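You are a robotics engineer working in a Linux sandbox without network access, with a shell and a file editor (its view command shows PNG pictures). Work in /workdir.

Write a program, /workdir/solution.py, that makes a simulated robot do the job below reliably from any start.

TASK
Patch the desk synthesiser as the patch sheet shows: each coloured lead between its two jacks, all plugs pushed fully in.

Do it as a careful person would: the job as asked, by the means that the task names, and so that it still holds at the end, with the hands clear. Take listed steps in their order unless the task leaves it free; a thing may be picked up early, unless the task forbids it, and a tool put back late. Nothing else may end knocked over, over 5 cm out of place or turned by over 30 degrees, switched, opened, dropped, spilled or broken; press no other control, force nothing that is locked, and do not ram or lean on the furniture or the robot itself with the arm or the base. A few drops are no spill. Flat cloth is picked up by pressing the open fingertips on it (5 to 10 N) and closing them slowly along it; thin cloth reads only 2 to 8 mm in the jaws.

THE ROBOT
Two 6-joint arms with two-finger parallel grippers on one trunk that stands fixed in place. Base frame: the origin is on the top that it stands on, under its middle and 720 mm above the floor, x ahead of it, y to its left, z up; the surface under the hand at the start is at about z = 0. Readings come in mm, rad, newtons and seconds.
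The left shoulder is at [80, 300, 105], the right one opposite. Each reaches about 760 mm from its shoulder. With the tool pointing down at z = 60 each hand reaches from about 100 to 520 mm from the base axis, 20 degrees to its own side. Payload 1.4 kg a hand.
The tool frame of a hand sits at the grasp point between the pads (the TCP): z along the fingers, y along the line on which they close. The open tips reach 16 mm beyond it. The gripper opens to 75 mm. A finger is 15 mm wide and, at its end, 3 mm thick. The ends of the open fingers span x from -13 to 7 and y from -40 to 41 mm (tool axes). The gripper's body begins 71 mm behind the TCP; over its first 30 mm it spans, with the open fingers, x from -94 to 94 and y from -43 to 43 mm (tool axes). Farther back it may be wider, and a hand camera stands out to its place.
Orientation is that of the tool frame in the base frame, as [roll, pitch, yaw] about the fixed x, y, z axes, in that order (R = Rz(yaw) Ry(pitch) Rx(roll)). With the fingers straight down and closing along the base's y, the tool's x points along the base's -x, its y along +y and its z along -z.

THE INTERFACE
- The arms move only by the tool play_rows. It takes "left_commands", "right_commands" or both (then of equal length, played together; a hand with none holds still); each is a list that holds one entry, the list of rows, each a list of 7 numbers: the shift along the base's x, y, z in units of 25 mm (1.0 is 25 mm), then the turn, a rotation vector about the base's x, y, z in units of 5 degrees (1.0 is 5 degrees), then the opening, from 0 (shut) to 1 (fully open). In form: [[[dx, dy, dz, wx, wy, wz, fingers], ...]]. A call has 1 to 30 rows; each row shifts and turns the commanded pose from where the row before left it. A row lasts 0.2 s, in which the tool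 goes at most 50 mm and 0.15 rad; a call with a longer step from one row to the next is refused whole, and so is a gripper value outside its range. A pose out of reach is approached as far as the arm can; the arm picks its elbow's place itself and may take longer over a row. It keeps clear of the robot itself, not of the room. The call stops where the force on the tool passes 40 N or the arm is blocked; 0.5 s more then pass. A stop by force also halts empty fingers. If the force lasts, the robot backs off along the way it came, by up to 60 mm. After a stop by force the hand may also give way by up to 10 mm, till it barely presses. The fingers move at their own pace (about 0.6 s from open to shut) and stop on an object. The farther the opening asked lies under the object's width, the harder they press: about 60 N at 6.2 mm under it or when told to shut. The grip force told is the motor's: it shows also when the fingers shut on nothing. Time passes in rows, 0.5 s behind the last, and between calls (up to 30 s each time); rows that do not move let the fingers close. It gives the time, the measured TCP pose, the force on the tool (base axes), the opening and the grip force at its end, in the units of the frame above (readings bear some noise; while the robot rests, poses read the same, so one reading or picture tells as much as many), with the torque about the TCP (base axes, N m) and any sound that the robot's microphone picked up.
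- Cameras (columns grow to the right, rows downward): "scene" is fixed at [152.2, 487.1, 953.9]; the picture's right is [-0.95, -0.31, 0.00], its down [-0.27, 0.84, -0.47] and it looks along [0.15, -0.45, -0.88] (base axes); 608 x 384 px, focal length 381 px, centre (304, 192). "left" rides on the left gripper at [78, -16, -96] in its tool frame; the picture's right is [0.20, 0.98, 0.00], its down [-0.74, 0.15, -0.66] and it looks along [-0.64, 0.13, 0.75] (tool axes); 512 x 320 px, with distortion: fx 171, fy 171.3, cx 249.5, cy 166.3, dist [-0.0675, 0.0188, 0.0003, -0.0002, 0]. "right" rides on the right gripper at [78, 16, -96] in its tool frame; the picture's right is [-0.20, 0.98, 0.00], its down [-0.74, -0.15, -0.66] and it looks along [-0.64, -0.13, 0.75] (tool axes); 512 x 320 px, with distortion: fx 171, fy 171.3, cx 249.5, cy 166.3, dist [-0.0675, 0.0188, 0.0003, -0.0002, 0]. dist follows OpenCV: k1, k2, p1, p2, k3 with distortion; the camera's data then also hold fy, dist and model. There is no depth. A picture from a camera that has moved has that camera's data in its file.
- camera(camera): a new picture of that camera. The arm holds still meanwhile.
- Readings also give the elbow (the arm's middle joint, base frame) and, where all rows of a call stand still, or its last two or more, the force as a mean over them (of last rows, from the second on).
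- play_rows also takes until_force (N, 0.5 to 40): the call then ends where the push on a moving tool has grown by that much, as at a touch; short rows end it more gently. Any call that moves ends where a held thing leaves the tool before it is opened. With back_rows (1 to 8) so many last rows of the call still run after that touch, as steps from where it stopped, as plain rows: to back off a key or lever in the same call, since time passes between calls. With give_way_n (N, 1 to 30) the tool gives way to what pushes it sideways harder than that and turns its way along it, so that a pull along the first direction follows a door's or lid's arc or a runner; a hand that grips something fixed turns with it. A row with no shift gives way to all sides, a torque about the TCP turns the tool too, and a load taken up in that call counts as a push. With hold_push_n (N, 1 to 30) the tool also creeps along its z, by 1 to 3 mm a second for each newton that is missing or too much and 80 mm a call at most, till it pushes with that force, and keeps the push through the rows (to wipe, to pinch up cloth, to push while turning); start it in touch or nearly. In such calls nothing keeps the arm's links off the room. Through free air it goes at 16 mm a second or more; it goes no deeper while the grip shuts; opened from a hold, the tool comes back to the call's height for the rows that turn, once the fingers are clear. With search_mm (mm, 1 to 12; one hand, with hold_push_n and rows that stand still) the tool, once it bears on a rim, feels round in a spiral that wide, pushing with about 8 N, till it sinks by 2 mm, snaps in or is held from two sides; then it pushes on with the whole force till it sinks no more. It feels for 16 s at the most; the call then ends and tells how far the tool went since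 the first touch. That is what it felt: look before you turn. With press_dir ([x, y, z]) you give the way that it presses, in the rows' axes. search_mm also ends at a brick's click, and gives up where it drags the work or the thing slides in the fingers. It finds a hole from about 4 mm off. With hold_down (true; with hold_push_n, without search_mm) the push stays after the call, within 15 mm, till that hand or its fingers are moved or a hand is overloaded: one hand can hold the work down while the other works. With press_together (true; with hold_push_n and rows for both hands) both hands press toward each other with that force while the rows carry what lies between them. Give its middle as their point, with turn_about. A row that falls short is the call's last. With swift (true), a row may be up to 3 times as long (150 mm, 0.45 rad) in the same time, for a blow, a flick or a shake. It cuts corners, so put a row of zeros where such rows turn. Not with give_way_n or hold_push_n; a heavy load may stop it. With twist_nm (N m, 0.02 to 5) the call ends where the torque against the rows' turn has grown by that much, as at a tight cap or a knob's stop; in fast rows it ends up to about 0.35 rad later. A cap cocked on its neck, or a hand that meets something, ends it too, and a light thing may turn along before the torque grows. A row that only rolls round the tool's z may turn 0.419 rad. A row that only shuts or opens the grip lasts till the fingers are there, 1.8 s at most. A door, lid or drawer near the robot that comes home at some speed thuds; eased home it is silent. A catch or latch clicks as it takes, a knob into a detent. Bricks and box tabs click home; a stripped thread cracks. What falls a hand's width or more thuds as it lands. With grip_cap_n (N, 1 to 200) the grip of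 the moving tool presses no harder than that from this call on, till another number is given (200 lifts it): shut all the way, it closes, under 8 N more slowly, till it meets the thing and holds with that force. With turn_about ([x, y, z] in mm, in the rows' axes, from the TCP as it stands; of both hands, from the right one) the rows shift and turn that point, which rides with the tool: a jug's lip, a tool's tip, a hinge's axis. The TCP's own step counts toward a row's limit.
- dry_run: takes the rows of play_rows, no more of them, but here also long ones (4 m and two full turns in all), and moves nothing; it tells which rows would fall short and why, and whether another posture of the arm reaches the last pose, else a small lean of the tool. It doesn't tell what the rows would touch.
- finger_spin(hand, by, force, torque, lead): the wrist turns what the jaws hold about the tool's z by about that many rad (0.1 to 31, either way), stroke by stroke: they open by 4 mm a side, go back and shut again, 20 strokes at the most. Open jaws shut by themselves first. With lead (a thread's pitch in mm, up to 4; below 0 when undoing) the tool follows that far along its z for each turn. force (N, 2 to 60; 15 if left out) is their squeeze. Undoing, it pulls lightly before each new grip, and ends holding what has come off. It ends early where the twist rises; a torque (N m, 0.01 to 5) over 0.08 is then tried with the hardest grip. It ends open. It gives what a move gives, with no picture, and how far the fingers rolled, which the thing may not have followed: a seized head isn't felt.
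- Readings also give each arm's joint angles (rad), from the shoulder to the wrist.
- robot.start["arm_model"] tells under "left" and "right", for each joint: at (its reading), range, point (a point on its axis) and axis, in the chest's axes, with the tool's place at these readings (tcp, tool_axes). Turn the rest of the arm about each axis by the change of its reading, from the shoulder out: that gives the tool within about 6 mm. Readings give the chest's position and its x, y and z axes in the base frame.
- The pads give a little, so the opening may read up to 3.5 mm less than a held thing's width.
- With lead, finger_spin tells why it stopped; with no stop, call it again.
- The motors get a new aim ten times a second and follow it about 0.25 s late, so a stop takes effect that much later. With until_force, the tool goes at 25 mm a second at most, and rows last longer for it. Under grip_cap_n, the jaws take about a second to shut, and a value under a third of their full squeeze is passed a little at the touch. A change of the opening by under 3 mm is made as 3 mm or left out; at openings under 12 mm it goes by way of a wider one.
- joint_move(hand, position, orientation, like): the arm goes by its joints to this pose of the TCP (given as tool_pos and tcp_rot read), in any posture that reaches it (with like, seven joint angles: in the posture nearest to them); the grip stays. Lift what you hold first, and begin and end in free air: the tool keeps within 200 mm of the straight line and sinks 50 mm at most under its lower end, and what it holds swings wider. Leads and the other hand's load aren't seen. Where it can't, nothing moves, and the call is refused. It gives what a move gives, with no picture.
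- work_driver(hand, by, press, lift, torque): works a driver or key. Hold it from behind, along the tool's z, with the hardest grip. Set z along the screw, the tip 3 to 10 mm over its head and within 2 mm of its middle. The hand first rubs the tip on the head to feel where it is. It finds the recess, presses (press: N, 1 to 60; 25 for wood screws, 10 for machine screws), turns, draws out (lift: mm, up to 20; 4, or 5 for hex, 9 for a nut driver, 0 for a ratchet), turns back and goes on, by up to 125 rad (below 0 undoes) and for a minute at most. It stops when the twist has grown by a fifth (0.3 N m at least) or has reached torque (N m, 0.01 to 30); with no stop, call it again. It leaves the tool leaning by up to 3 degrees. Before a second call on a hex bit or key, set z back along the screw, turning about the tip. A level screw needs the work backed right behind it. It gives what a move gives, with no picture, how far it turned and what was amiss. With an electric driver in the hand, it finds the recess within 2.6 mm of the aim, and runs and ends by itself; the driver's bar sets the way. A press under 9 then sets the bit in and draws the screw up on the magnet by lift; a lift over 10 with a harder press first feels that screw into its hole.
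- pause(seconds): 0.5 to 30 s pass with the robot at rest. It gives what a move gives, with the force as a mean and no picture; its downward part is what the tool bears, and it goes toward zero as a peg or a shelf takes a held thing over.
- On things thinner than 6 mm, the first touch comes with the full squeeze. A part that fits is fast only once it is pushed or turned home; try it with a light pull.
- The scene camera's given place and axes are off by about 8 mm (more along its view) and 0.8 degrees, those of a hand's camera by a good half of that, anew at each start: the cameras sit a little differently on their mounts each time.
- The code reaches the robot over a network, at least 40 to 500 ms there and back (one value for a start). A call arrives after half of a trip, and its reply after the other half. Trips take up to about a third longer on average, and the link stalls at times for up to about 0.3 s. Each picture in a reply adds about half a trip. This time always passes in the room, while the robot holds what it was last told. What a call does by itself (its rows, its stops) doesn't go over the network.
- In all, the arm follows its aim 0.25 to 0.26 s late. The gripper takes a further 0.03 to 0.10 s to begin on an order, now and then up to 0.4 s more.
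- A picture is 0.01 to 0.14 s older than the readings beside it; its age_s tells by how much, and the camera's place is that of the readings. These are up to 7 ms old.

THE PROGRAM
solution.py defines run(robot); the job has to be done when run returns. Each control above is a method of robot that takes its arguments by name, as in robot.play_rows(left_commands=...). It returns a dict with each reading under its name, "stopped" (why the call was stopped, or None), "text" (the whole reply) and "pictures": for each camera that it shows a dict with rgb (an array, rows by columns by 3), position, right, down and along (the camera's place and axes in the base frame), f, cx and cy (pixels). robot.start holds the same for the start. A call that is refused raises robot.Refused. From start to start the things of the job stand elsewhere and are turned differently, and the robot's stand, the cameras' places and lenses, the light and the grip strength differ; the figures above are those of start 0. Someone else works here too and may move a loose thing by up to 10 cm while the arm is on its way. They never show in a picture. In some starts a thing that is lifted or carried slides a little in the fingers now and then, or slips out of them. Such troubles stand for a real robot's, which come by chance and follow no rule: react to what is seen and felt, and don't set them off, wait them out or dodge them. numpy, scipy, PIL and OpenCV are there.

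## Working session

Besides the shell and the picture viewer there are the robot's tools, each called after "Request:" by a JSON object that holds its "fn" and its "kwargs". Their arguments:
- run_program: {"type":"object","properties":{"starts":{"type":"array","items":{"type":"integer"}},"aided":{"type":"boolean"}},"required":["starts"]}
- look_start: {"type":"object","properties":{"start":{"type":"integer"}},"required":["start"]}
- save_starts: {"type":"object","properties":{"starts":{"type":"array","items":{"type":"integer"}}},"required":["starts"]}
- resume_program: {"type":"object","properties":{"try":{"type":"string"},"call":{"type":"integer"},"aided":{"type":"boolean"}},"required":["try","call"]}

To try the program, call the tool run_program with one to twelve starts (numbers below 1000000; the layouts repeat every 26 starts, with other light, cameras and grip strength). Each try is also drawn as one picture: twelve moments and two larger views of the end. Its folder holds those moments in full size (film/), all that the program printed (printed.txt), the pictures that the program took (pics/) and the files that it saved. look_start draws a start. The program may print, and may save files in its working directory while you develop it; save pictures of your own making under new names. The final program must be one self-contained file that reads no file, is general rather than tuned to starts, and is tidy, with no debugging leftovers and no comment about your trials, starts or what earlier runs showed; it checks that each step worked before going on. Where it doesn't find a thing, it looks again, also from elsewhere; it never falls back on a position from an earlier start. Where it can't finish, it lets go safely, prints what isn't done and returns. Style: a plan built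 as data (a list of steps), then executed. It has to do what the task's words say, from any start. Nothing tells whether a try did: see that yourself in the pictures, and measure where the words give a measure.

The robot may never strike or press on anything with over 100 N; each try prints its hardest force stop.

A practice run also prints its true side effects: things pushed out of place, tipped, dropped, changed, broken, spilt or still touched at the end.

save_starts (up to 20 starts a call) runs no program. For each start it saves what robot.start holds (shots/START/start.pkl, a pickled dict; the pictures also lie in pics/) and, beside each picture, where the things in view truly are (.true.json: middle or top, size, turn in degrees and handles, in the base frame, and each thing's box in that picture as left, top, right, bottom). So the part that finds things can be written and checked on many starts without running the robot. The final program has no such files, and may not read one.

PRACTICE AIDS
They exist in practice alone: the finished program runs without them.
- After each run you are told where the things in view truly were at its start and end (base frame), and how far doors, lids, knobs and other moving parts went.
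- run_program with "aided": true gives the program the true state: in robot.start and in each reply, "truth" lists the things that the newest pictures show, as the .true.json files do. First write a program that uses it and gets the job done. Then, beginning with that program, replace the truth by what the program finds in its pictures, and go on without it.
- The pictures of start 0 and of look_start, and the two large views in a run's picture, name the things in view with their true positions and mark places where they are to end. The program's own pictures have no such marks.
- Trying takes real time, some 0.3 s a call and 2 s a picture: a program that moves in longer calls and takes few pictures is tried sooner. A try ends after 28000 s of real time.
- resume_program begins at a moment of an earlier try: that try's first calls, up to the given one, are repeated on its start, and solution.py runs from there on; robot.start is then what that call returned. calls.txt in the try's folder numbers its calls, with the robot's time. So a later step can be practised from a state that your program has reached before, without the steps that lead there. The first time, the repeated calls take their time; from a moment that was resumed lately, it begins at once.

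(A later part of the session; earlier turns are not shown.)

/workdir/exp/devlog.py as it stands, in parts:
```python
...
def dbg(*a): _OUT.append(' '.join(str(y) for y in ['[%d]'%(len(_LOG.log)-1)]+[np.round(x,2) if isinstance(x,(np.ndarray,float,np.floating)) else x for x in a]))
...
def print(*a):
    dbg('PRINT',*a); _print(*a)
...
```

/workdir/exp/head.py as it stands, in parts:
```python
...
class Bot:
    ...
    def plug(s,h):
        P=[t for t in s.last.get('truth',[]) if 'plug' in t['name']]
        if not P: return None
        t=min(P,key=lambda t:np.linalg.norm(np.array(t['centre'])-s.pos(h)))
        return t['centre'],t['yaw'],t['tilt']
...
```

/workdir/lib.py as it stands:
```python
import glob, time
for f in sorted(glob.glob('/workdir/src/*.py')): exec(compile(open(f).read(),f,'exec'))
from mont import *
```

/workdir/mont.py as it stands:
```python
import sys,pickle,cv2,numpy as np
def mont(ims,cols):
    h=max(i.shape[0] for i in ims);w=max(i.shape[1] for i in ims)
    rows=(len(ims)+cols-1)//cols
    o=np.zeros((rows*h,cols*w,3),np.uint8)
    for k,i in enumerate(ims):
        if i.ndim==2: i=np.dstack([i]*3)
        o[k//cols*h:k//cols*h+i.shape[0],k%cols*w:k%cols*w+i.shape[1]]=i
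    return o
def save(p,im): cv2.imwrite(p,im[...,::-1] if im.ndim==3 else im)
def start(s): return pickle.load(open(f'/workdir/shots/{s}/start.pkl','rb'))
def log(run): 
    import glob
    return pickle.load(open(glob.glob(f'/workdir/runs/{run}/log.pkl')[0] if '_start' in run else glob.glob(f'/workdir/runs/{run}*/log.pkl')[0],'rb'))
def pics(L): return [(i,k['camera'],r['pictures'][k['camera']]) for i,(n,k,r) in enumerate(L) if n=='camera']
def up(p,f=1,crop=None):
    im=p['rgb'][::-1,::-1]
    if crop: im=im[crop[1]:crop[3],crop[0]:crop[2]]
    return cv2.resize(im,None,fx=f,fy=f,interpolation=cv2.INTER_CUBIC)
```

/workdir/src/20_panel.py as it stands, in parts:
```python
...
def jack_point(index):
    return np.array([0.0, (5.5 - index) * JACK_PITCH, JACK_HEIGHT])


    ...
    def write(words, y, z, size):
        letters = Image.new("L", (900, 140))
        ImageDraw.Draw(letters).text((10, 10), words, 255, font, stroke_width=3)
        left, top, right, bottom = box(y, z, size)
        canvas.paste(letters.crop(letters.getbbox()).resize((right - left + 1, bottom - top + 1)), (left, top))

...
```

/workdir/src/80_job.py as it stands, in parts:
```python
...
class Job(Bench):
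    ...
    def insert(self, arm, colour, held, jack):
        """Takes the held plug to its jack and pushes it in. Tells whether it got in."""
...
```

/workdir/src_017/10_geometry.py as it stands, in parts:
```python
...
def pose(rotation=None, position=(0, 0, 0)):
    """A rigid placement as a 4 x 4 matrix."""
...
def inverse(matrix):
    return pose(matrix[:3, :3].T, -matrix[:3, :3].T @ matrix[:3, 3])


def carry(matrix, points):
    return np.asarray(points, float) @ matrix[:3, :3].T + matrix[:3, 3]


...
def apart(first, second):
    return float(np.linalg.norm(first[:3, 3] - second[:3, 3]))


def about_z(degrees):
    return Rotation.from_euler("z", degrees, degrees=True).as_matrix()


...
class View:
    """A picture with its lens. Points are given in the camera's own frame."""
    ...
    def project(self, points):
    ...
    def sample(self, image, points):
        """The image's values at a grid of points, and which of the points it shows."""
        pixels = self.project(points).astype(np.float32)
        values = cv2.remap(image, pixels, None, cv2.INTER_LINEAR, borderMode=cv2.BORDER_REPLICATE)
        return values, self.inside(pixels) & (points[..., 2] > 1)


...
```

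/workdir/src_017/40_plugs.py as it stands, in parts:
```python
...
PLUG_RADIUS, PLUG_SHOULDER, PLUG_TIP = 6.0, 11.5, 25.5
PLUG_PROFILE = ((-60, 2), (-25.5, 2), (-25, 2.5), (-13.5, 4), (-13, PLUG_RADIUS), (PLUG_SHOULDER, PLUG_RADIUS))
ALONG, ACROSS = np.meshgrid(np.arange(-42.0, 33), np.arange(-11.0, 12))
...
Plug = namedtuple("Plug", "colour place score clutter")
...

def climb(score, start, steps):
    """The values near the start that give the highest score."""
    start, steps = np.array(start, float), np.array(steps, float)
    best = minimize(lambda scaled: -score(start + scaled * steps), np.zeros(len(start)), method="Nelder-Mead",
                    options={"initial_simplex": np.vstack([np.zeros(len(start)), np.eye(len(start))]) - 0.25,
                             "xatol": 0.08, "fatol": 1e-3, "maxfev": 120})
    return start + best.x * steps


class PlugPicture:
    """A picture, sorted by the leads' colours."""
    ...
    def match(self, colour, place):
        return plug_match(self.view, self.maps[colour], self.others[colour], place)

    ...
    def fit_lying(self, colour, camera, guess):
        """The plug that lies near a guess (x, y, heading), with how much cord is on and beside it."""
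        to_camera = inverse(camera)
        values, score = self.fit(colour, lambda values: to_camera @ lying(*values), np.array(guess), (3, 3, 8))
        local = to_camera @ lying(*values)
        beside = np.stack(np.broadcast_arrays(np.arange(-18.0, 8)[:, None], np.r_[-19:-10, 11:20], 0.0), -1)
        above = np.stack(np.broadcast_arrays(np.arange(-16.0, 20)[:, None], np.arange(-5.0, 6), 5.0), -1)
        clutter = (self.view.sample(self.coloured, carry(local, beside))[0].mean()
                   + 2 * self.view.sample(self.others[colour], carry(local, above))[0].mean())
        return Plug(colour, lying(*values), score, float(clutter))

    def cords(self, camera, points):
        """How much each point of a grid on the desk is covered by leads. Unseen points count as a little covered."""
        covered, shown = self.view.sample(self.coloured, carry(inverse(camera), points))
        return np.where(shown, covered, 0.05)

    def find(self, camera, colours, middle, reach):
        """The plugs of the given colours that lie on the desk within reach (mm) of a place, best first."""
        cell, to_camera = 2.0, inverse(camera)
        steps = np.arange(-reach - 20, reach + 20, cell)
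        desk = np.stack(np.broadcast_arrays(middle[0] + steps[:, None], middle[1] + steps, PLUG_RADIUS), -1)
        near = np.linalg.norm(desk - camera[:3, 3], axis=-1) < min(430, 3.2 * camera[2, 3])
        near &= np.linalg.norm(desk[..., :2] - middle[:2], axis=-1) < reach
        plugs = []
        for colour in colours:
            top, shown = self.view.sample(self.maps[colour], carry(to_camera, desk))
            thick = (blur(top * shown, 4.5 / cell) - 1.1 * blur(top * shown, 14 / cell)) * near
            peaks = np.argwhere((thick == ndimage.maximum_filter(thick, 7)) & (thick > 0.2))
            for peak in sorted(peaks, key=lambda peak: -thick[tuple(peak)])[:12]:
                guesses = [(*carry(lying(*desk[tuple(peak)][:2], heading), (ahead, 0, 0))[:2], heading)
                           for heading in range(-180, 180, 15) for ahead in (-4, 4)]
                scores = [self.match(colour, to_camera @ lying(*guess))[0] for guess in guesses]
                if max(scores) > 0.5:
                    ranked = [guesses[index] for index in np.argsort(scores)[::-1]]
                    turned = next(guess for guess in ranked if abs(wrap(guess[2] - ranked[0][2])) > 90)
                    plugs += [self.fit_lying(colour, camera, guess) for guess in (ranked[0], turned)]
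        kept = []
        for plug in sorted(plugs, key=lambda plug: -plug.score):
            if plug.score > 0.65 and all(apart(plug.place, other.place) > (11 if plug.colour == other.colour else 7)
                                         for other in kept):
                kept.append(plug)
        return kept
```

```bash
cd /workdir; cat > exp/hist.py <<'E'
import sys,glob,re; sys.path.insert(0,'/workdir')
from lib import *
L=log(sys.argv[1]); J=int(sys.argv[2]); last=None
for i,(n,k,r) in enumerate(L):
    if r.get('heard'): print(i,'heard',r['heard'],end=' ; ')
    T=r.get('truth') or []
    s=[t for t in T if t['name']=='desk synthesiser']
    if not s or n!='camera': continue
    P=pose(about_z((s[0]['yaw']+180)%180-90),(*s[0]['centre'][:2],0))@pose(None,(-66,0,0))
    q=[(carry(inverse(P),t['centre']),t) for t in T if t['name'].endswith('plug') and 24<t['centre'][2]<34]
    o=' '.join('%d:(%.1f,%.1f,%.0f t%.0f y%.0f)'%(round(5.5-p[1]/32),-11.5-p[0],p[1]-jack_point(round(5.5-p[1]/32))[1],p[2],t['tilt'],t['yaw']-s[0]['yaw']) for p,t in sorted(q,key=lambda a:-a[0][1]) if abs(round(5.5-p[1]/32)-J)<2 and p[0]>-24)
    if o and o!=last: print('\n',i,s[0]['centre'][:2],s[0]['yaw'],o,end=' ')
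    last=o or last
E
python3 exp/hist.py 018_start10 8; echo; echo; python3 exp/hist.py 018_start16 0; echo; echo;  python3 exp/hist.py 018_start12 1
```

```text
66 heard snap ; 89 heard snap ; 108 heard snap ; 133 heard snap ; 152 heard snap ; 173 heard snap ; 
 177 [411.0, 101.0] -100.0 9:(1.4,0.6,30 t90 y180) 194 heard snap ; 
 198 [411.0, 101.0] -100.0 8:(2.0,1.0,30 t91 y0) 9:(1.4,0.6,30 t90 y180) 
 227 [411.0, 101.0] -100.0 8:(2.0,1.0,30 t91 y-1) 9:(1.4,0.6,30 t90 y180) 231 heard snap ; 
 235 [411.0, 101.0] -100.0 8:(2.0,1.0,30 t90 y-1) 9:(1.4,0.6,30 t90 y180) 
 284 [412.0, 101.0] -100.0 8:(1.8,0.0,30 t91 y-1) 9:(1.4,0.6,30 t90 y180) 
 290 [413.0, 101.0] -100.0 8:(0.7,-0.8,30 t91 y0) 9:(1.2,-0.4,30 t90 y181) 
 296 [414.0, 101.0] -100.0 8:(1.6,-1.0,30 t91 y0) 9:(1.0,-1.4,30 t90 y181) 
 300 [415.0, 100.0] -99.0 8:(1.1,0.7,30 t91 y-1) 9:(1.0,0.3,30 t90 y180) 
 306 [416.0, 100.0] -99.0 8:(2.1,0.6,30 t91 y-1) 9:(2.0,0.2,30 t90 y180) 
 318 [416.0, 100.0] -99.0 8:(2.1,0.6,30 t91 y-1) 9:(2.0,0.2,30 t91 y181) 
 345 [417.0, 100.0] -99.0 8:(1.9,-0.4,30 t91 y0) 9:(1.8,-0.8,30 t91 y181) 
 376 [417.0, 100.0] -98.0 8:(2.3,1.1,30 t91 y-1) 9:(1.8,0.9,30 t91 y180) 
 380 [419.0, 100.0] -98.0 8:(2.2,0.1,30 t91 y-1) 9:(2.7,-0.2,30 t90 y180) 
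 385 [420.0, 100.0] -98.0 8:(2.0,-0.9,30 t91 y-1) 9:(1.5,-1.1,30 t90 y181) 
 389 [420.0, 99.0] -98.0 8:(1.2,0.3,30 t91 y0) 9:(0.7,0.0,30 t90 y181) 
 404 [420.0, 99.0] -98.0 8:(1.2,0.3,30 t91 y-1) 9:(0.7,0.0,30 t90 y181) 
 410 [420.0, 99.0] -98.0 8:(1.2,0.3,30 t91 y-1) 9:(0.7,0.0,29 t94 y182) 
 414 [420.0, 99.0] -98.0 8:(1.2,0.3,30 t91 y-1) 9:(0.7,0.0,30 t91 y181) 
 418 [420.0, 99.0] -98.0 8:(1.2,0.3,30 t91 y-1) 9:(0.5,-1.0,29 t93 y182) 
 423 [420.0, 99.0] -98.0 8:(1.2,0.3,30 t91 y-1) 9:(0.7,0.0,30 t90 y180) 428 heard snap ; 
 432 [420.0, 99.0] -98.0 8:(0.2,0.4,30 t91 y-1) 9:(0.7,0.0,30 t90 y180) 
 446 [420.0, 99.0] -98.0 8:(1.2,0.3,29 t94 y-1) 9:(0.7,0.0,30 t90 y180) 
 450 [420.0, 99.0] -98.0 8:(1.0,-0.7,29 t92 y0) 9:(0.7,0.0,30 t90 y180) 
 454 [420.0, 99.0] -98.0 8:(1.0,-0.7,29 t93 y-1) 9:(0.7,0.0,30 t90 y180) 
 462 [420.0, 99.0] -98.0 8:(1.2,0.3,30 t90 y0) 9:(0.7,0.0,30 t90 y181) 
 471 [420.0, 99.0] -98.0 8:(1.2,0.3,30 t91 y-1) 9:(0.7,0.0,30 t90 y181) 
 482 [420.0, 99.0] -98.0 8:(2.2,0.1,30 t90 y0) 9:(0.7,0.0,30 t90 y181) 
 488 [420.0, 99.0] -98.0 8:(0.9,-1.7,25 t104 y-1) 9:(0.7,0.0,30 t90 y181) 
 494 [420.0, 99.0] -98.0 8:(2.2,0.1,30 t91 y1) 9:(0.7,0.0,30 t90 y181) 
 516 [420.0, 99.0] -98.0 8:(2.2,0.1,30 t91 y0) 9:(0.7,0.0,30 t90 y181) 
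 525 [422.0, 99.0] -97.0 8:(2.4,0.7,30 t91 y-1) 9:(2.5,0.4,30 t90 y180) 
 535 [422.0, 99.0] -97.0 8:(2.3,-0.3,26 t101 y-1) 9:(2.5,0.4,30 t90 y180) 
 542 [422.0, 99.0] -97.0 8:(3.4,0.5,29 t91 y-1) 9:(2.5,0.4,30 t90 y180) 
 545 [422.0, 99.0] -97.0 9:(2.5,0.4,30 t90 y180) 
 562 [422.0, 99.0] -97.0 8:(5.4,0.3,30 t91 y0) 9:(2.5,0.4,30 t90 y180) 
 580 [422.0, 99.0] -97.0 7:(10.3,-0.1,33 t82 y-1) 8:(5.4,0.3,30 t91 y0) 9:(2.5,0.4,30 t90 y180) 
 588 [422.0, 99.0] -97.0 7:(10.3,-0.1,29 t93 y0) 8:(4.4,0.4,30 t91 y0) 9:(2.5,0.4,30 t90 y180) 
 608 [422.0, 99.0] -97.0 7:(7.3,0.3,30 t91 y0) 8:(4.4,0.4,30 t90 y0) 9:(2.5,0.4,30 t90 y180) 
 617 [422.0, 99.0] -97.0 7:(7.2,-0.7,30 t91 y1) 8:(4.4,0.4,30 t90 y0) 9:(2.5,0.4,30 t90 y180) 619 heard snap ; 
 625 [422.0, 99.0] -97.0 7:(2.2,-0.1,30 t91 y0) 8:(4.4,0.4,30 t90 y0) 9:(2.5,0.4,30 t90 y180) 
 664 [422.0, 99.0] -97.0 7:(1.2,0.0,30 t91 y0) 8:(1.3,-0.2,30 t91 y0) 9:(2.5,0.4,30 t90 y180) 

57 heard snap ; 108 heard snap ; 132 heard snap ; 
 136 [402.0, -12.0] -91.0 0:(1.6,0.6,30 t91 y0) 157 heard snap ; 
 162 [402.0, -12.0] -91.0 0:(1.6,0.6,30 t90 y0) 
 180 [403.0, -12.0] -91.0 0:(2.6,0.6,30 t90 y0) 185 heard snap ; 
 189 [404.0, -12.0] -91.0 0:(3.6,-0.4,30 t90 y0) 
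 215 [417.0, -13.0] -87.0 0:(4.4,0.5,30 t90 y0) 221 heard snap ; 
 225 [417.0, -13.0] -87.0 0:(4.4,-0.5,30 t90 y0) 261 heard snap ; 285 heard snap ; 304 heard snap ; 
 308 [417.0, -13.0] -87.0 0:(3.4,-0.5,30 t90 y0) 
 331 [418.0, -13.0] -87.0 0:(3.4,0.5,30 t90 y0) 
 335 [418.0, -12.0] -87.0 0:(3.4,-0.5,30 t90 y0) 
 341 [418.0, -12.0] -87.0 0:(2.4,-0.6,30 t90 y0) 
 345 [419.0, -12.0] -87.0 0:(3.4,-0.5,30 t90 y0) 
 380 [420.0, -12.0] -87.0 0:(2.4,0.4,30 t90 y0) 
 386 [420.0, -12.0] -87.0 0:(1.4,0.4,30 t90 y0) 
 390 [420.0, -12.0] -88.0 0:(4.4,-1.0,30 t90 y1) 1:(10.6,-1.8,33 t82 y3) 
 396 [420.0, -12.0] -88.0 0:(4.4,-1.0,30 t90 y1) 
 403 [420.0, -12.0] -88.0 0:(4.4,-1.0,30 t90 y1) 1:(10.6,-1.8,29 t93 y2) 
 413 [420.0, -12.0] -88.0 0:(4.4,-1.0,30 t90 y1) 1:(11.6,-0.8,29 t93 y0) 
 422 [432.0, -11.0] -91.0 0:(3.6,-0.4,30 t90 y0) 1:(7.0,-0.5,30 t90 y1) 
 430 [432.0, -11.0] -91.0 0:(3.6,-0.4,30 t90 y0) 1:(7.0,0.5,30 t91 y0) 431 heard snap ; 
 435 [432.0, -11.0] -91.0 0:(3.6,-0.4,30 t90 y0) 1:(2.0,-0.4,30 t91 y0) 

67 heard snap ; 91 heard snap ; 120 heard snap ; 
 143 [422.0, 48.0] -89.0 1:(7.0,-0.5,30 t90 y1) 144 heard snap ; 
 148 [422.0, 48.0] -89.0 1:(3.0,-0.6,30 t90 y0) 166 heard snap ; 
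 185 [422.0, 48.0] -89.0 1:(3.0,-0.6,30 t90 y-1) 189 heard snap ; 214 heard snap ; 
 218 [422.0, 48.0] -89.0 0:(1.5,-0.6,30 t90 y0) 1:(2.0,-0.6,30 t90 y-1) 
 238 [422.0, 48.0] -89.0 0:(0.5,-0.6,30 t90 y0) 1:(2.0,-0.6,30 t90 y-2) 241 heard snap ; 
 245 [422.0, 48.0] -89.0 0:(0.5,-0.6,30 t90 y0) 1:(2.0,-0.6,30 t90 y-2) 2:(1.6,-0.6,30 t90 y0) 260 heard snap ; 
 264 [422.0, 48.0] -89.0 0:(0.5,-0.6,30 t90 y0) 1:(2.0,-0.6,30 t90 y-3) 2:(0.6,-0.6,30 t90 y0) 
 287 [422.0, 48.0] -89.0 0:(0.5,-0.6,30 t90 y0) 1:(2.0,-0.6,30 t90 y-3) 2:(0.6,0.4,30 t90 y0) 
 294 [422.0, 48.0] -89.0 0:(0.5,-0.6,30 t90 y0) 1:(2.0,-0.6,30 t90 y-4) 2:(0.6,0.4,30 t90 y0) 303 heard snap ; 
 307 [422.0, 48.0] -89.0 0:(0.5,-0.6,30 t90 y0) 1:(2.0,-0.6,30 t90 y-4) 2:(0.6,-0.6,30 t90 y0) 
```

```bash
cd /workdir; python3 - <<'E'
import glob,re,numpy as np
for d in sorted(glob.glob('runs/018*')):
    H={}
    for line in open(d+'/dbg.txt'):
        m=re.match(r'\[(\d+)\] seating (\d+) \[\s*(\S+)\s+(\S+?)\s*\] (\S+)',line)
        if m and float(m[5])>.78: H.setdefault(int(m[2]),[]).append('%.1f'%float(m[3]))
    print(d[14:].ljust(3),' | '.join('%d: '%j+' '.join(H[j]) for j in sorted(H)))
E
sed -n '/STEP orange lead into AMPLIFIER LEVEL/,+32p' runs/018_start1/dbg.txt | cut -c1-150
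```

```text
1   0: 0.6 0.5 | 1: 0.9 1.0 | 2: 0.5 0.8 | 3: -0.0 0.6 | 5: 7.0 0.6 0.5 | 7: 0.5 0.5 | 8: 0.9 1.0 | 9: 1.9 1.7 | 10: 0.8 1.1 | 11: 2.5 1.0 1.0
10  0: 0.7 0.5 0.6 0.8 | 1: 1.4 0.9 0.9 1.0 | 2: 0.8 0.7 0.7 0.7 | 3: 0.3 0.4 0.8 0.6 | 5: 0.4 0.8 0.7 0.5 | 7: 10.3 6.2 1.3 0.9 0.8 | 8: 1.1 2.7 2.8 2.9 0.6 3.2 3.7 3.3 0.9 0.5 | 9: -0.1 0.8 0.5 0.5 | 10: 0.6 0.2 0.6 0.4 | 11: 0.7 1.2 1.3 1.5
11  0: 0.9 0.6 | 1: 0.8 0.9 | 2: 0.2 0.2 | 3: -0.4 0.4 | 5: -0.5 0.4 | 7: 8.3 0.7 0.5 | 8: 1.5 1.6 | 9: 1.4 1.2 | 10: 0.4 0.4 | 11: 5.6 1.0 0.9
12  0: 0.7 0.7 | 1: 1.8 2.0 | 2: 0.3 0.5 | 3: -0.3 0.3 | 5: 0.7 0.3 | 7: 0.9 0.5 | 8: 0.6 1.1 | 9: 1.0 1.5 | 10: 0.3 0.3 | 11: 1.2 1.6
14  0: 0.7 0.6 | 1: 1.4 1.5 | 2: 0.8 0.7 | 3: 0.5 0.9 | 5: 1.1 0.7 | 7: 0.4 0.7 | 8: 0.8 1.2 | 9: 0.7 0.9 | 10: 0.1 0.9 | 11: 3.0 1.1 1.2
15  0: 1.0 1.1 | 1: 1.1 0.8 | 2: 1.1 0.8 | 3: 0.6 0.6 | 5: 0.6 0.9 | 7: 0.2 0.2 | 8: 0.9 1.1 | 9: 0.9 1.1 | 10: 0.9 0.9 | 11: 6.5 1.5 1.3
16  0: 2.0 2.1 | 1: 10.4 5.7 0.9 0.7 | 2: 0.4 0.5 | 3: 0.4 0.0 | 5: 0.3 0.4 | 7: 0.1 0.6 | 8: 0.8 0.9 | 9: 2.0 1.6 | 10: 1.3 0.2 | 11: 2.6 1.6 1.4
21  0: 1.0 1.0 | 1: 6.3 0.9 0.8 | 2: 0.7 1.0 | 3: -0.2 0.5 | 5: 0.8 0.5 | 7: 0.8 0.6 | 8: 2.3 2.0 | 9: 2.7 2.3 1.9 | 10: 1.7 1.6 | 11: 1.3 1.9
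22  0: 0.0 0.9 0.5 | 1: 0.9 0.6 1.3 | 2: 0.1 0.7 0.7 | 3: -0.2 0.5 0.6 | 7: 0.2 0.2 0.4 | 8: 0.4 1.4 1.2 | 9: 0.6 0.7 0.8 | 10: 1.3 0.8 0.8 | 11: 0.7 1.2 1.1
24  0: 0.2 0.7 | 1: 0.7 0.7 | 2: -0.0 1.0 | 3: 0.7 0.6 | 5: 0.5 0.3 | 7: 7.7 0.6 0.4 | 8: 1.0 0.9 | 9: 1.6 1.7 | 10: 0.1 1.0 | 11: 1.7 1.5
7   0: 0.6 0.4 | 1: 0.8 1.3 1.3 | 3: 0.6 0.5 0.4 | 4: 0.6 0.7 0.5 | 5: -0.0 0.5 0.8 | 7: 0.8 0.4 0.5 | 8: 0.2 0.7 0.3 | 9: 0.9 1.0 0.8 | 10: 1.1 1.0 0.4 | 11: 0.8 1.3 1.0
9   0: 0.1 0.5 | 1: 0.9 0.7 | 2: 0.0 0.7 | 3: 0.9 1.1 | 5: 0.9 0.3 | 7: 0.5 0.5 | 8: 1.0 0.7 | 9: 1.0 1.3 | 10: 1.0 0.1 | 11: 0.3 1.1
[95] STEP orange lead into AMPLIFIER LEVEL
[95] take orange [ 501.49 -462.76] 2.42 right (False, 28, 0) 11
[97] right sees o0.97/0.00(497,-502,-2) o0.96/0.03(501,-462,5)
[99] touch 7 1.64 [ 0.2 -0.2  6.5]
[100] down 0.96 0.0 [ 2.09 -0.5   1.64] [-0.13 -0.25 -0.15] 1.64
[106] hold [ 0.13 -0.31] 0.91 10.6
[107] aimed [0. 0.] [-5.91  0.17 -0.94]
[108] press [15 16] [22.92 -2.04  0.89] [-4.3 -0.5 -3.2] snap
[109] press [20.22  0.  ] [20.39 -1.43 -0.56] [-0.9  0.6 -0.9] 
[112] seating 11 [2.55 0.42] 0.96
[119] gripped 10.6 [-3.51 -0.   11.25] [-2.24  0.   12.82]
[120] press [13.45 15.  ] [15.35 -0.19  1.19] [-8.7 -0.2  2.1] 
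[121] press [17.35 18.  ] [15.65 -0.22  1.11] [-8.1  0.4  3.1] 
[122] press [17.65 21.  ] [22.38 -0.92  1.52] [-7.6 -0.2  0.4] 
[123] press [24.38 24.  ] [40.57 -3.27  3.04] [-3.3  0.2 -3.3] 
[124] press [37.87  0.  ] [39.16 -3.39  1.49] [-1.   0.1 -0.2] 
[127] panel moved [15.58 -7.07 -0.04 -0.    0.    0.09] 0.63
[127] seating 11 [1.01 0.53] 0.96
[127] STEP orange lead into ENVELOPE OUT
[129] right sees o0.96/0.00(433,-478,-28)
[129] take orange [ 433.6  -478.22] -28.55 right (False, 28, 0) 9
[131] right sees o0.96/0.00(434,-477,-28)
[133] touch 7 0.8 [-0.8  1.5  6.5]
[134] down 0.96 0.0 [0.06 0.3  0.81] [-0.12 -0.11 -0.09] 0.8
[140] hold [ 0.18 -0.33] 0.89 10.6
[142] aimed [0. 0.] [-3.05  0.28 -0.27]
[143] press [15 16] [ 6.12 -0.27  1.98] [-8.6 -1.4  4. ] 
[144] stuck [3.14 1.82 0.81]
[145] press [-0.24  0.  ] [-7.63 -0.06 -1.07] [1.9 1.3 0.7] 
[146] aimed [0. 0.] [-7.11  0.01 -0.6 ]
[147] press [15 16] [15.21 -1.53  1.92] [-10.   -1.1  -1.2] snap
[148] press [12.51  0.  ] [13.2  -0.8   0.58] [-0.1 -0.7 -1.4] 
[151] seating 9 [1.95 0.13] 0.96
```

```bash
cd /workdir; ls runs/018_start7/film runs/018_start7/pics | tail -22 | head -20; python3 - <<'E'
import cv2,glob
f=sorted(glob.glob('/workdir/runs/018_start7/film/*'))[-1]
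im=cv2.imread(f); print(im.shape)
import sys; sys.path.insert(0,'/workdir')
from lib import *
L=log('018_start7')
a=cv2.resize(im[150:384,120:440],None,fx=3,fy=3,interpolation=cv2.INTER_CUBIC)[...,::-1]
b=[up(L[i][2]['pictures'][L[i][1]['camera']],1.5) for i in (597,621)]
save('tmp/a.png',np.vstack([np.pad(a,((0,0),(0,1536-a.shape[1]),(0,0))),np.hstack(b)]))
for t in L[-1][2].get('truth') or []:
    if 'lead' in t['name']: print(t)
E
```

```text
660_right.json
660_right.png
662_right.json
662_right.png
664_right.json
664_right.png
666_right.json
666_right.png
668_right.json
668_right.png
670_right.json
670_right.png
672_right.json
672_right.png
675_left.json
675_left.png
677_left.json
677_left.png
679_left.json
679_left.png
(400, 640, 3)
{'name': 'red patch lead', 'centre': [167.0, 207.0, 16.0], 'corners': [[107.0, 149.0, 6.0], [124.0, 137.0, 2.0], [239.0, 275.0, 30.0], [235.0, 275.0, 30.0]], 'top_z': 31.0}
{'name': 'yellow patch lead', 'centre': [183.0, 133.0, 20.0], 'corners': [[178.0, 212.0, 33.0], [233.0, 23.0, 29.0], [255.0, 20.0, 30.0], [241.0, 243.0, 30.0]], 'top_z': 33.0}
{'name': 'blue patch lead', 'centre': [164.0, 179.0, 28.0], 'corners': [[96.0, 231.0, 15.0], [249.0, 116.0, 30.0], [245.0, 179.0, 30.0], [96.0, 233.0, 19.0]], 'top_z': 42.0}
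{'name': 'green patch lead', 'centre': [167.0, 0.0, 22.0], 'corners': [[83.0, 6.0, 18.0], [86.0, -4.0, 4.0], [259.0, -44.0, 30.0], [253.0, 51.0, 30.0]], 'top_z': 31.0}
{'name': 'orange patch lead', 'centre': [166.0, -49.0, 22.0], 'corners': [[80.0, -45.0, 20.0], [82.0, -49.0, 8.0], [261.0, -76.0, 30.0], [257.0, -13.0, 30.0]], 'top_z': 33.0}
```

View /workdir/tmp/a.png

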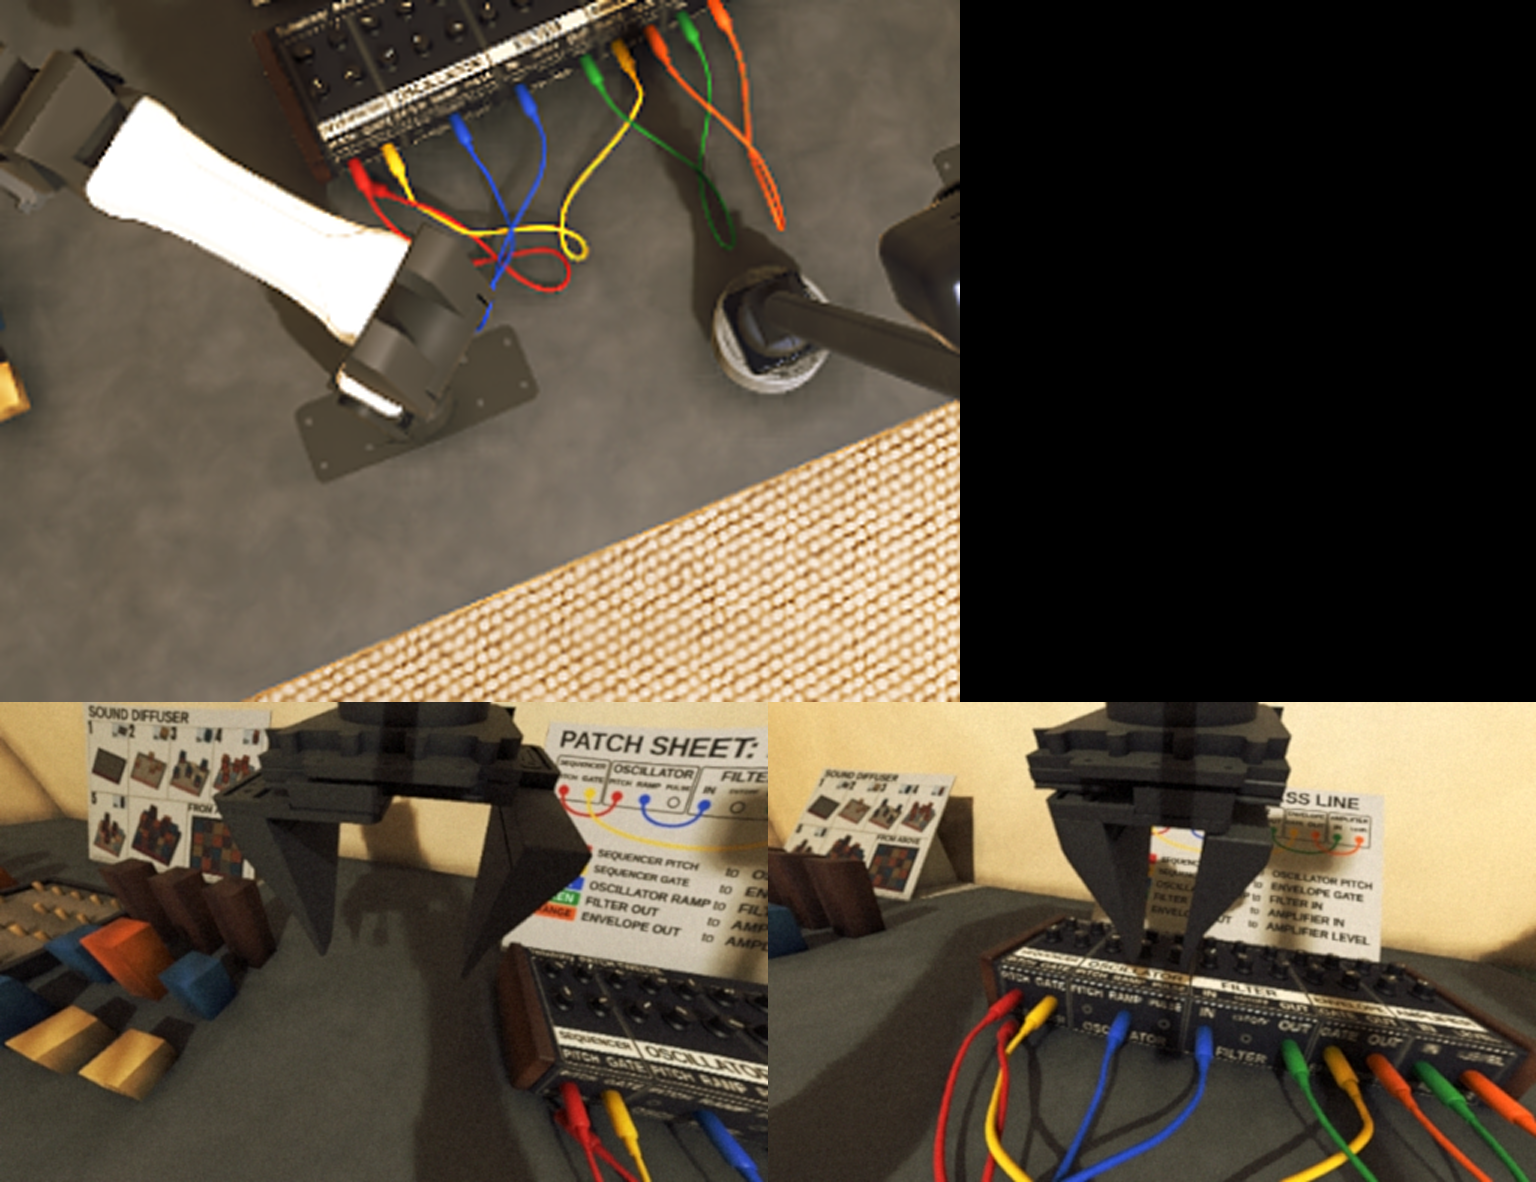

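```bash
cd /workdir; rm -rf src_018; cp -r src src_018; python3 - <<'E'
import re
def sub(path,old,new,count=1):
    s=open(path).read(); assert old in s,(path,old[:60]); open(path,'w').write(s.replace(old,new,count))
P='src/40_plugs.py'
sub(P,'''PLUG_PROFILE =''','''CORD_RADIUS, CORD_STEP = 2.0, 10.0
PLUG_PROFILE =''')
sub(P,'''def climb(''','''def patch_of(along, across, up):
    """A level grid of points."""
    return np.stack(np.broadcast_arrays(np.asarray(along, float)[:, None], across, up), -1)


def climb(''')
sub(P,'''        beside = np.stack(np.broadcast_arrays(np.arange(-18.0, 8)[:, None], np.r_[-19:-10, 11:20], 0.0), -1)
        above = np.stack(np.broadcast_arrays(np.arange(-16.0, 20)[:, None], np.arange(-5.0, 6), 5.0), -1)
''','''        beside, above = patch_of(range(-18, 8), np.r_[-19:-10, 11:20], 0), patch_of(range(-16, 20), range(-5, 6), 5)
''')
sub(P,'''    def cords(self''','''    def stretch_behind(self, colour, camera, place, aside):
        """The stretch of cord one step behind a place and up to so far (mm) aside, told like a plug lying there."""
        options = list(product(range(-aside, aside + 1), range(-24, 25, 4)))
        places = [place @ pose(about_z(turn), (0, shift, 0)) @ pose(None, (-CORD_STEP, 0, 0)) for shift, turn in options]
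        level = CORD_RADIUS + 1 - PLUG_RADIUS
        line = patch_of(range(-14, 11, 2), 0, level)[:, 0]
        cover, shown = self.view.sample(self.maps[colour], carry(inverse(camera), [carry(each, line) for each in places]))
        cover = (cover * shown).mean(1)
        best = np.argmax(cover - np.abs(options) @ (0.01, 0.004))
        beside = carry(places[best], patch_of(range(-12, 13), np.r_[-18:-6, 7:19], level))
        return Plug(colour, places[best], float(cover[best]), float(self.cords(camera, beside).mean()))

    def cord_of(self, plug, camera):
        """The stretches of a lying plug's cord, from the plug on, as far as the picture shows them."""
        stretches = [self.stretch_behind(plug.colour, camera, plug.place @ pose(None, (-2 * CORD_STEP, 0, 0)), 8)]
        while len(stretches) < 20 and max(stretch.score for stretch in stretches[-4:]) > 0.3:
            stretches.append(self.stretch_behind(plug.colour, camera, stretches[-1].place, 1))
        return [stretch for stretch in stretches[1:] if stretch.score > 0.5]

    def cords(self''')
sub(P,'''        desk = np.stack(np.broadcast_arrays(middle[0] + steps[:, None], middle[1] + steps, PLUG_RADIUS), -1)
''','''        desk = patch_of(middle[0] + steps, middle[1] + steps, PLUG_RADIUS)
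''')
E
cat > exp/cordt.py <<'E'
import sys,time; sys.path.insert(0,'/workdir')
from lib import *
ims=[]
for a in sys.argv[1:]:
    run,i,c=a.split(':'); L=log(run); n,k,r=L[int(i)]; nt=dict(r['notes'])['plugs']
    v=View(r['pictures'][k['camera']]); pp=PlugPicture(v); im=cv2.resize((255*(v.rgb/255.)**.7).astype(np.uint8),None,fx=1.5,fy=1.5,interpolation=cv2.INTER_CUBIC)
    for p in nt['found']:
        p=Plug(*p)
        if p.colour[0]!=c: continue
        t=time.time(); S=pp.cord_of(p,nt['camera']); print(a,'%.2fs'%(time.time()-t),*['%d:%.1f/%.2f'%(apart(s.place,p.place),s.score,s.clutter) for s in S])
        for s in S:
            px=v.project(carry(inverse(nt['camera'])@s.place,(0,0,-3))); cv2.circle(im,tuple(((px+.5)*1.5).astype(int)),2,(255,255,255),-1)
    ims.append(im[::-1,::-1])
save('tmp/a.png',mont(ims,2))
E
python3 exp/cordt.py 018_start22:494:b 018_start22:492:b 018_start7:340:b 018_start10:529:g 018_start7:541:r 018_start7:229:r
```

```text
018_start22:494:b 0.03s 40:1.0/0.00 50:1.0/0.00 60:1.0/0.00 70:1.0/0.00 80:1.0/0.00 90:0.8/0.01
018_start22:492:b 0.04s 39:1.0/0.05 49:1.0/0.17 59:1.0/0.26 69:1.0/0.28 79:1.0/0.27 89:1.0/0.25 99:1.0/0.24 109:1.0/0.25 119:1.0/0.25 130:1.0/0.29 140:1.0/0.38 149:0.8/0.42 179:0.5/0.12 189:0.8/0.18 197:0.5/0.19
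018_start7:340:b 0.02s 39:1.0/0.04 49:0.8/0.06
018_start10:529:g 0.03s 39:1.0/0.25 49:0.9/0.15 59:1.0/0.18 69:1.0/0.20 79:1.0/0.12 88:1.0/0.00 98:1.0/0.00 108:0.7/0.01
018_start7:541:r 0.03s 39:0.9/0.18 49:0.8/0.07 59:0.9/0.06 69:0.9/0.08 79:0.9/0.10 89:0.5/0.11 107:0.5/0.17 116:0.9/0.27 126:0.8/0.31
018_start7:229:r 0.02s 40:1.0/0.33 49:1.0/0.38 59:0.9/0.37 117:0.7/0.26 126:1.0/0.34 136:1.0/0.27 145:0.9/0.14 155:0.5/0.07
018_start7:229:r 0.02s 39:0.8/0.33 49:0.9/0.36 59:1.0/0.33 69:1.0/0.24 78:0.8/0.17 107:0.6/0.20 117:1.0/0.33 127:1.0/0.31 137:1.0/0.18 147:0.7/0.10
```

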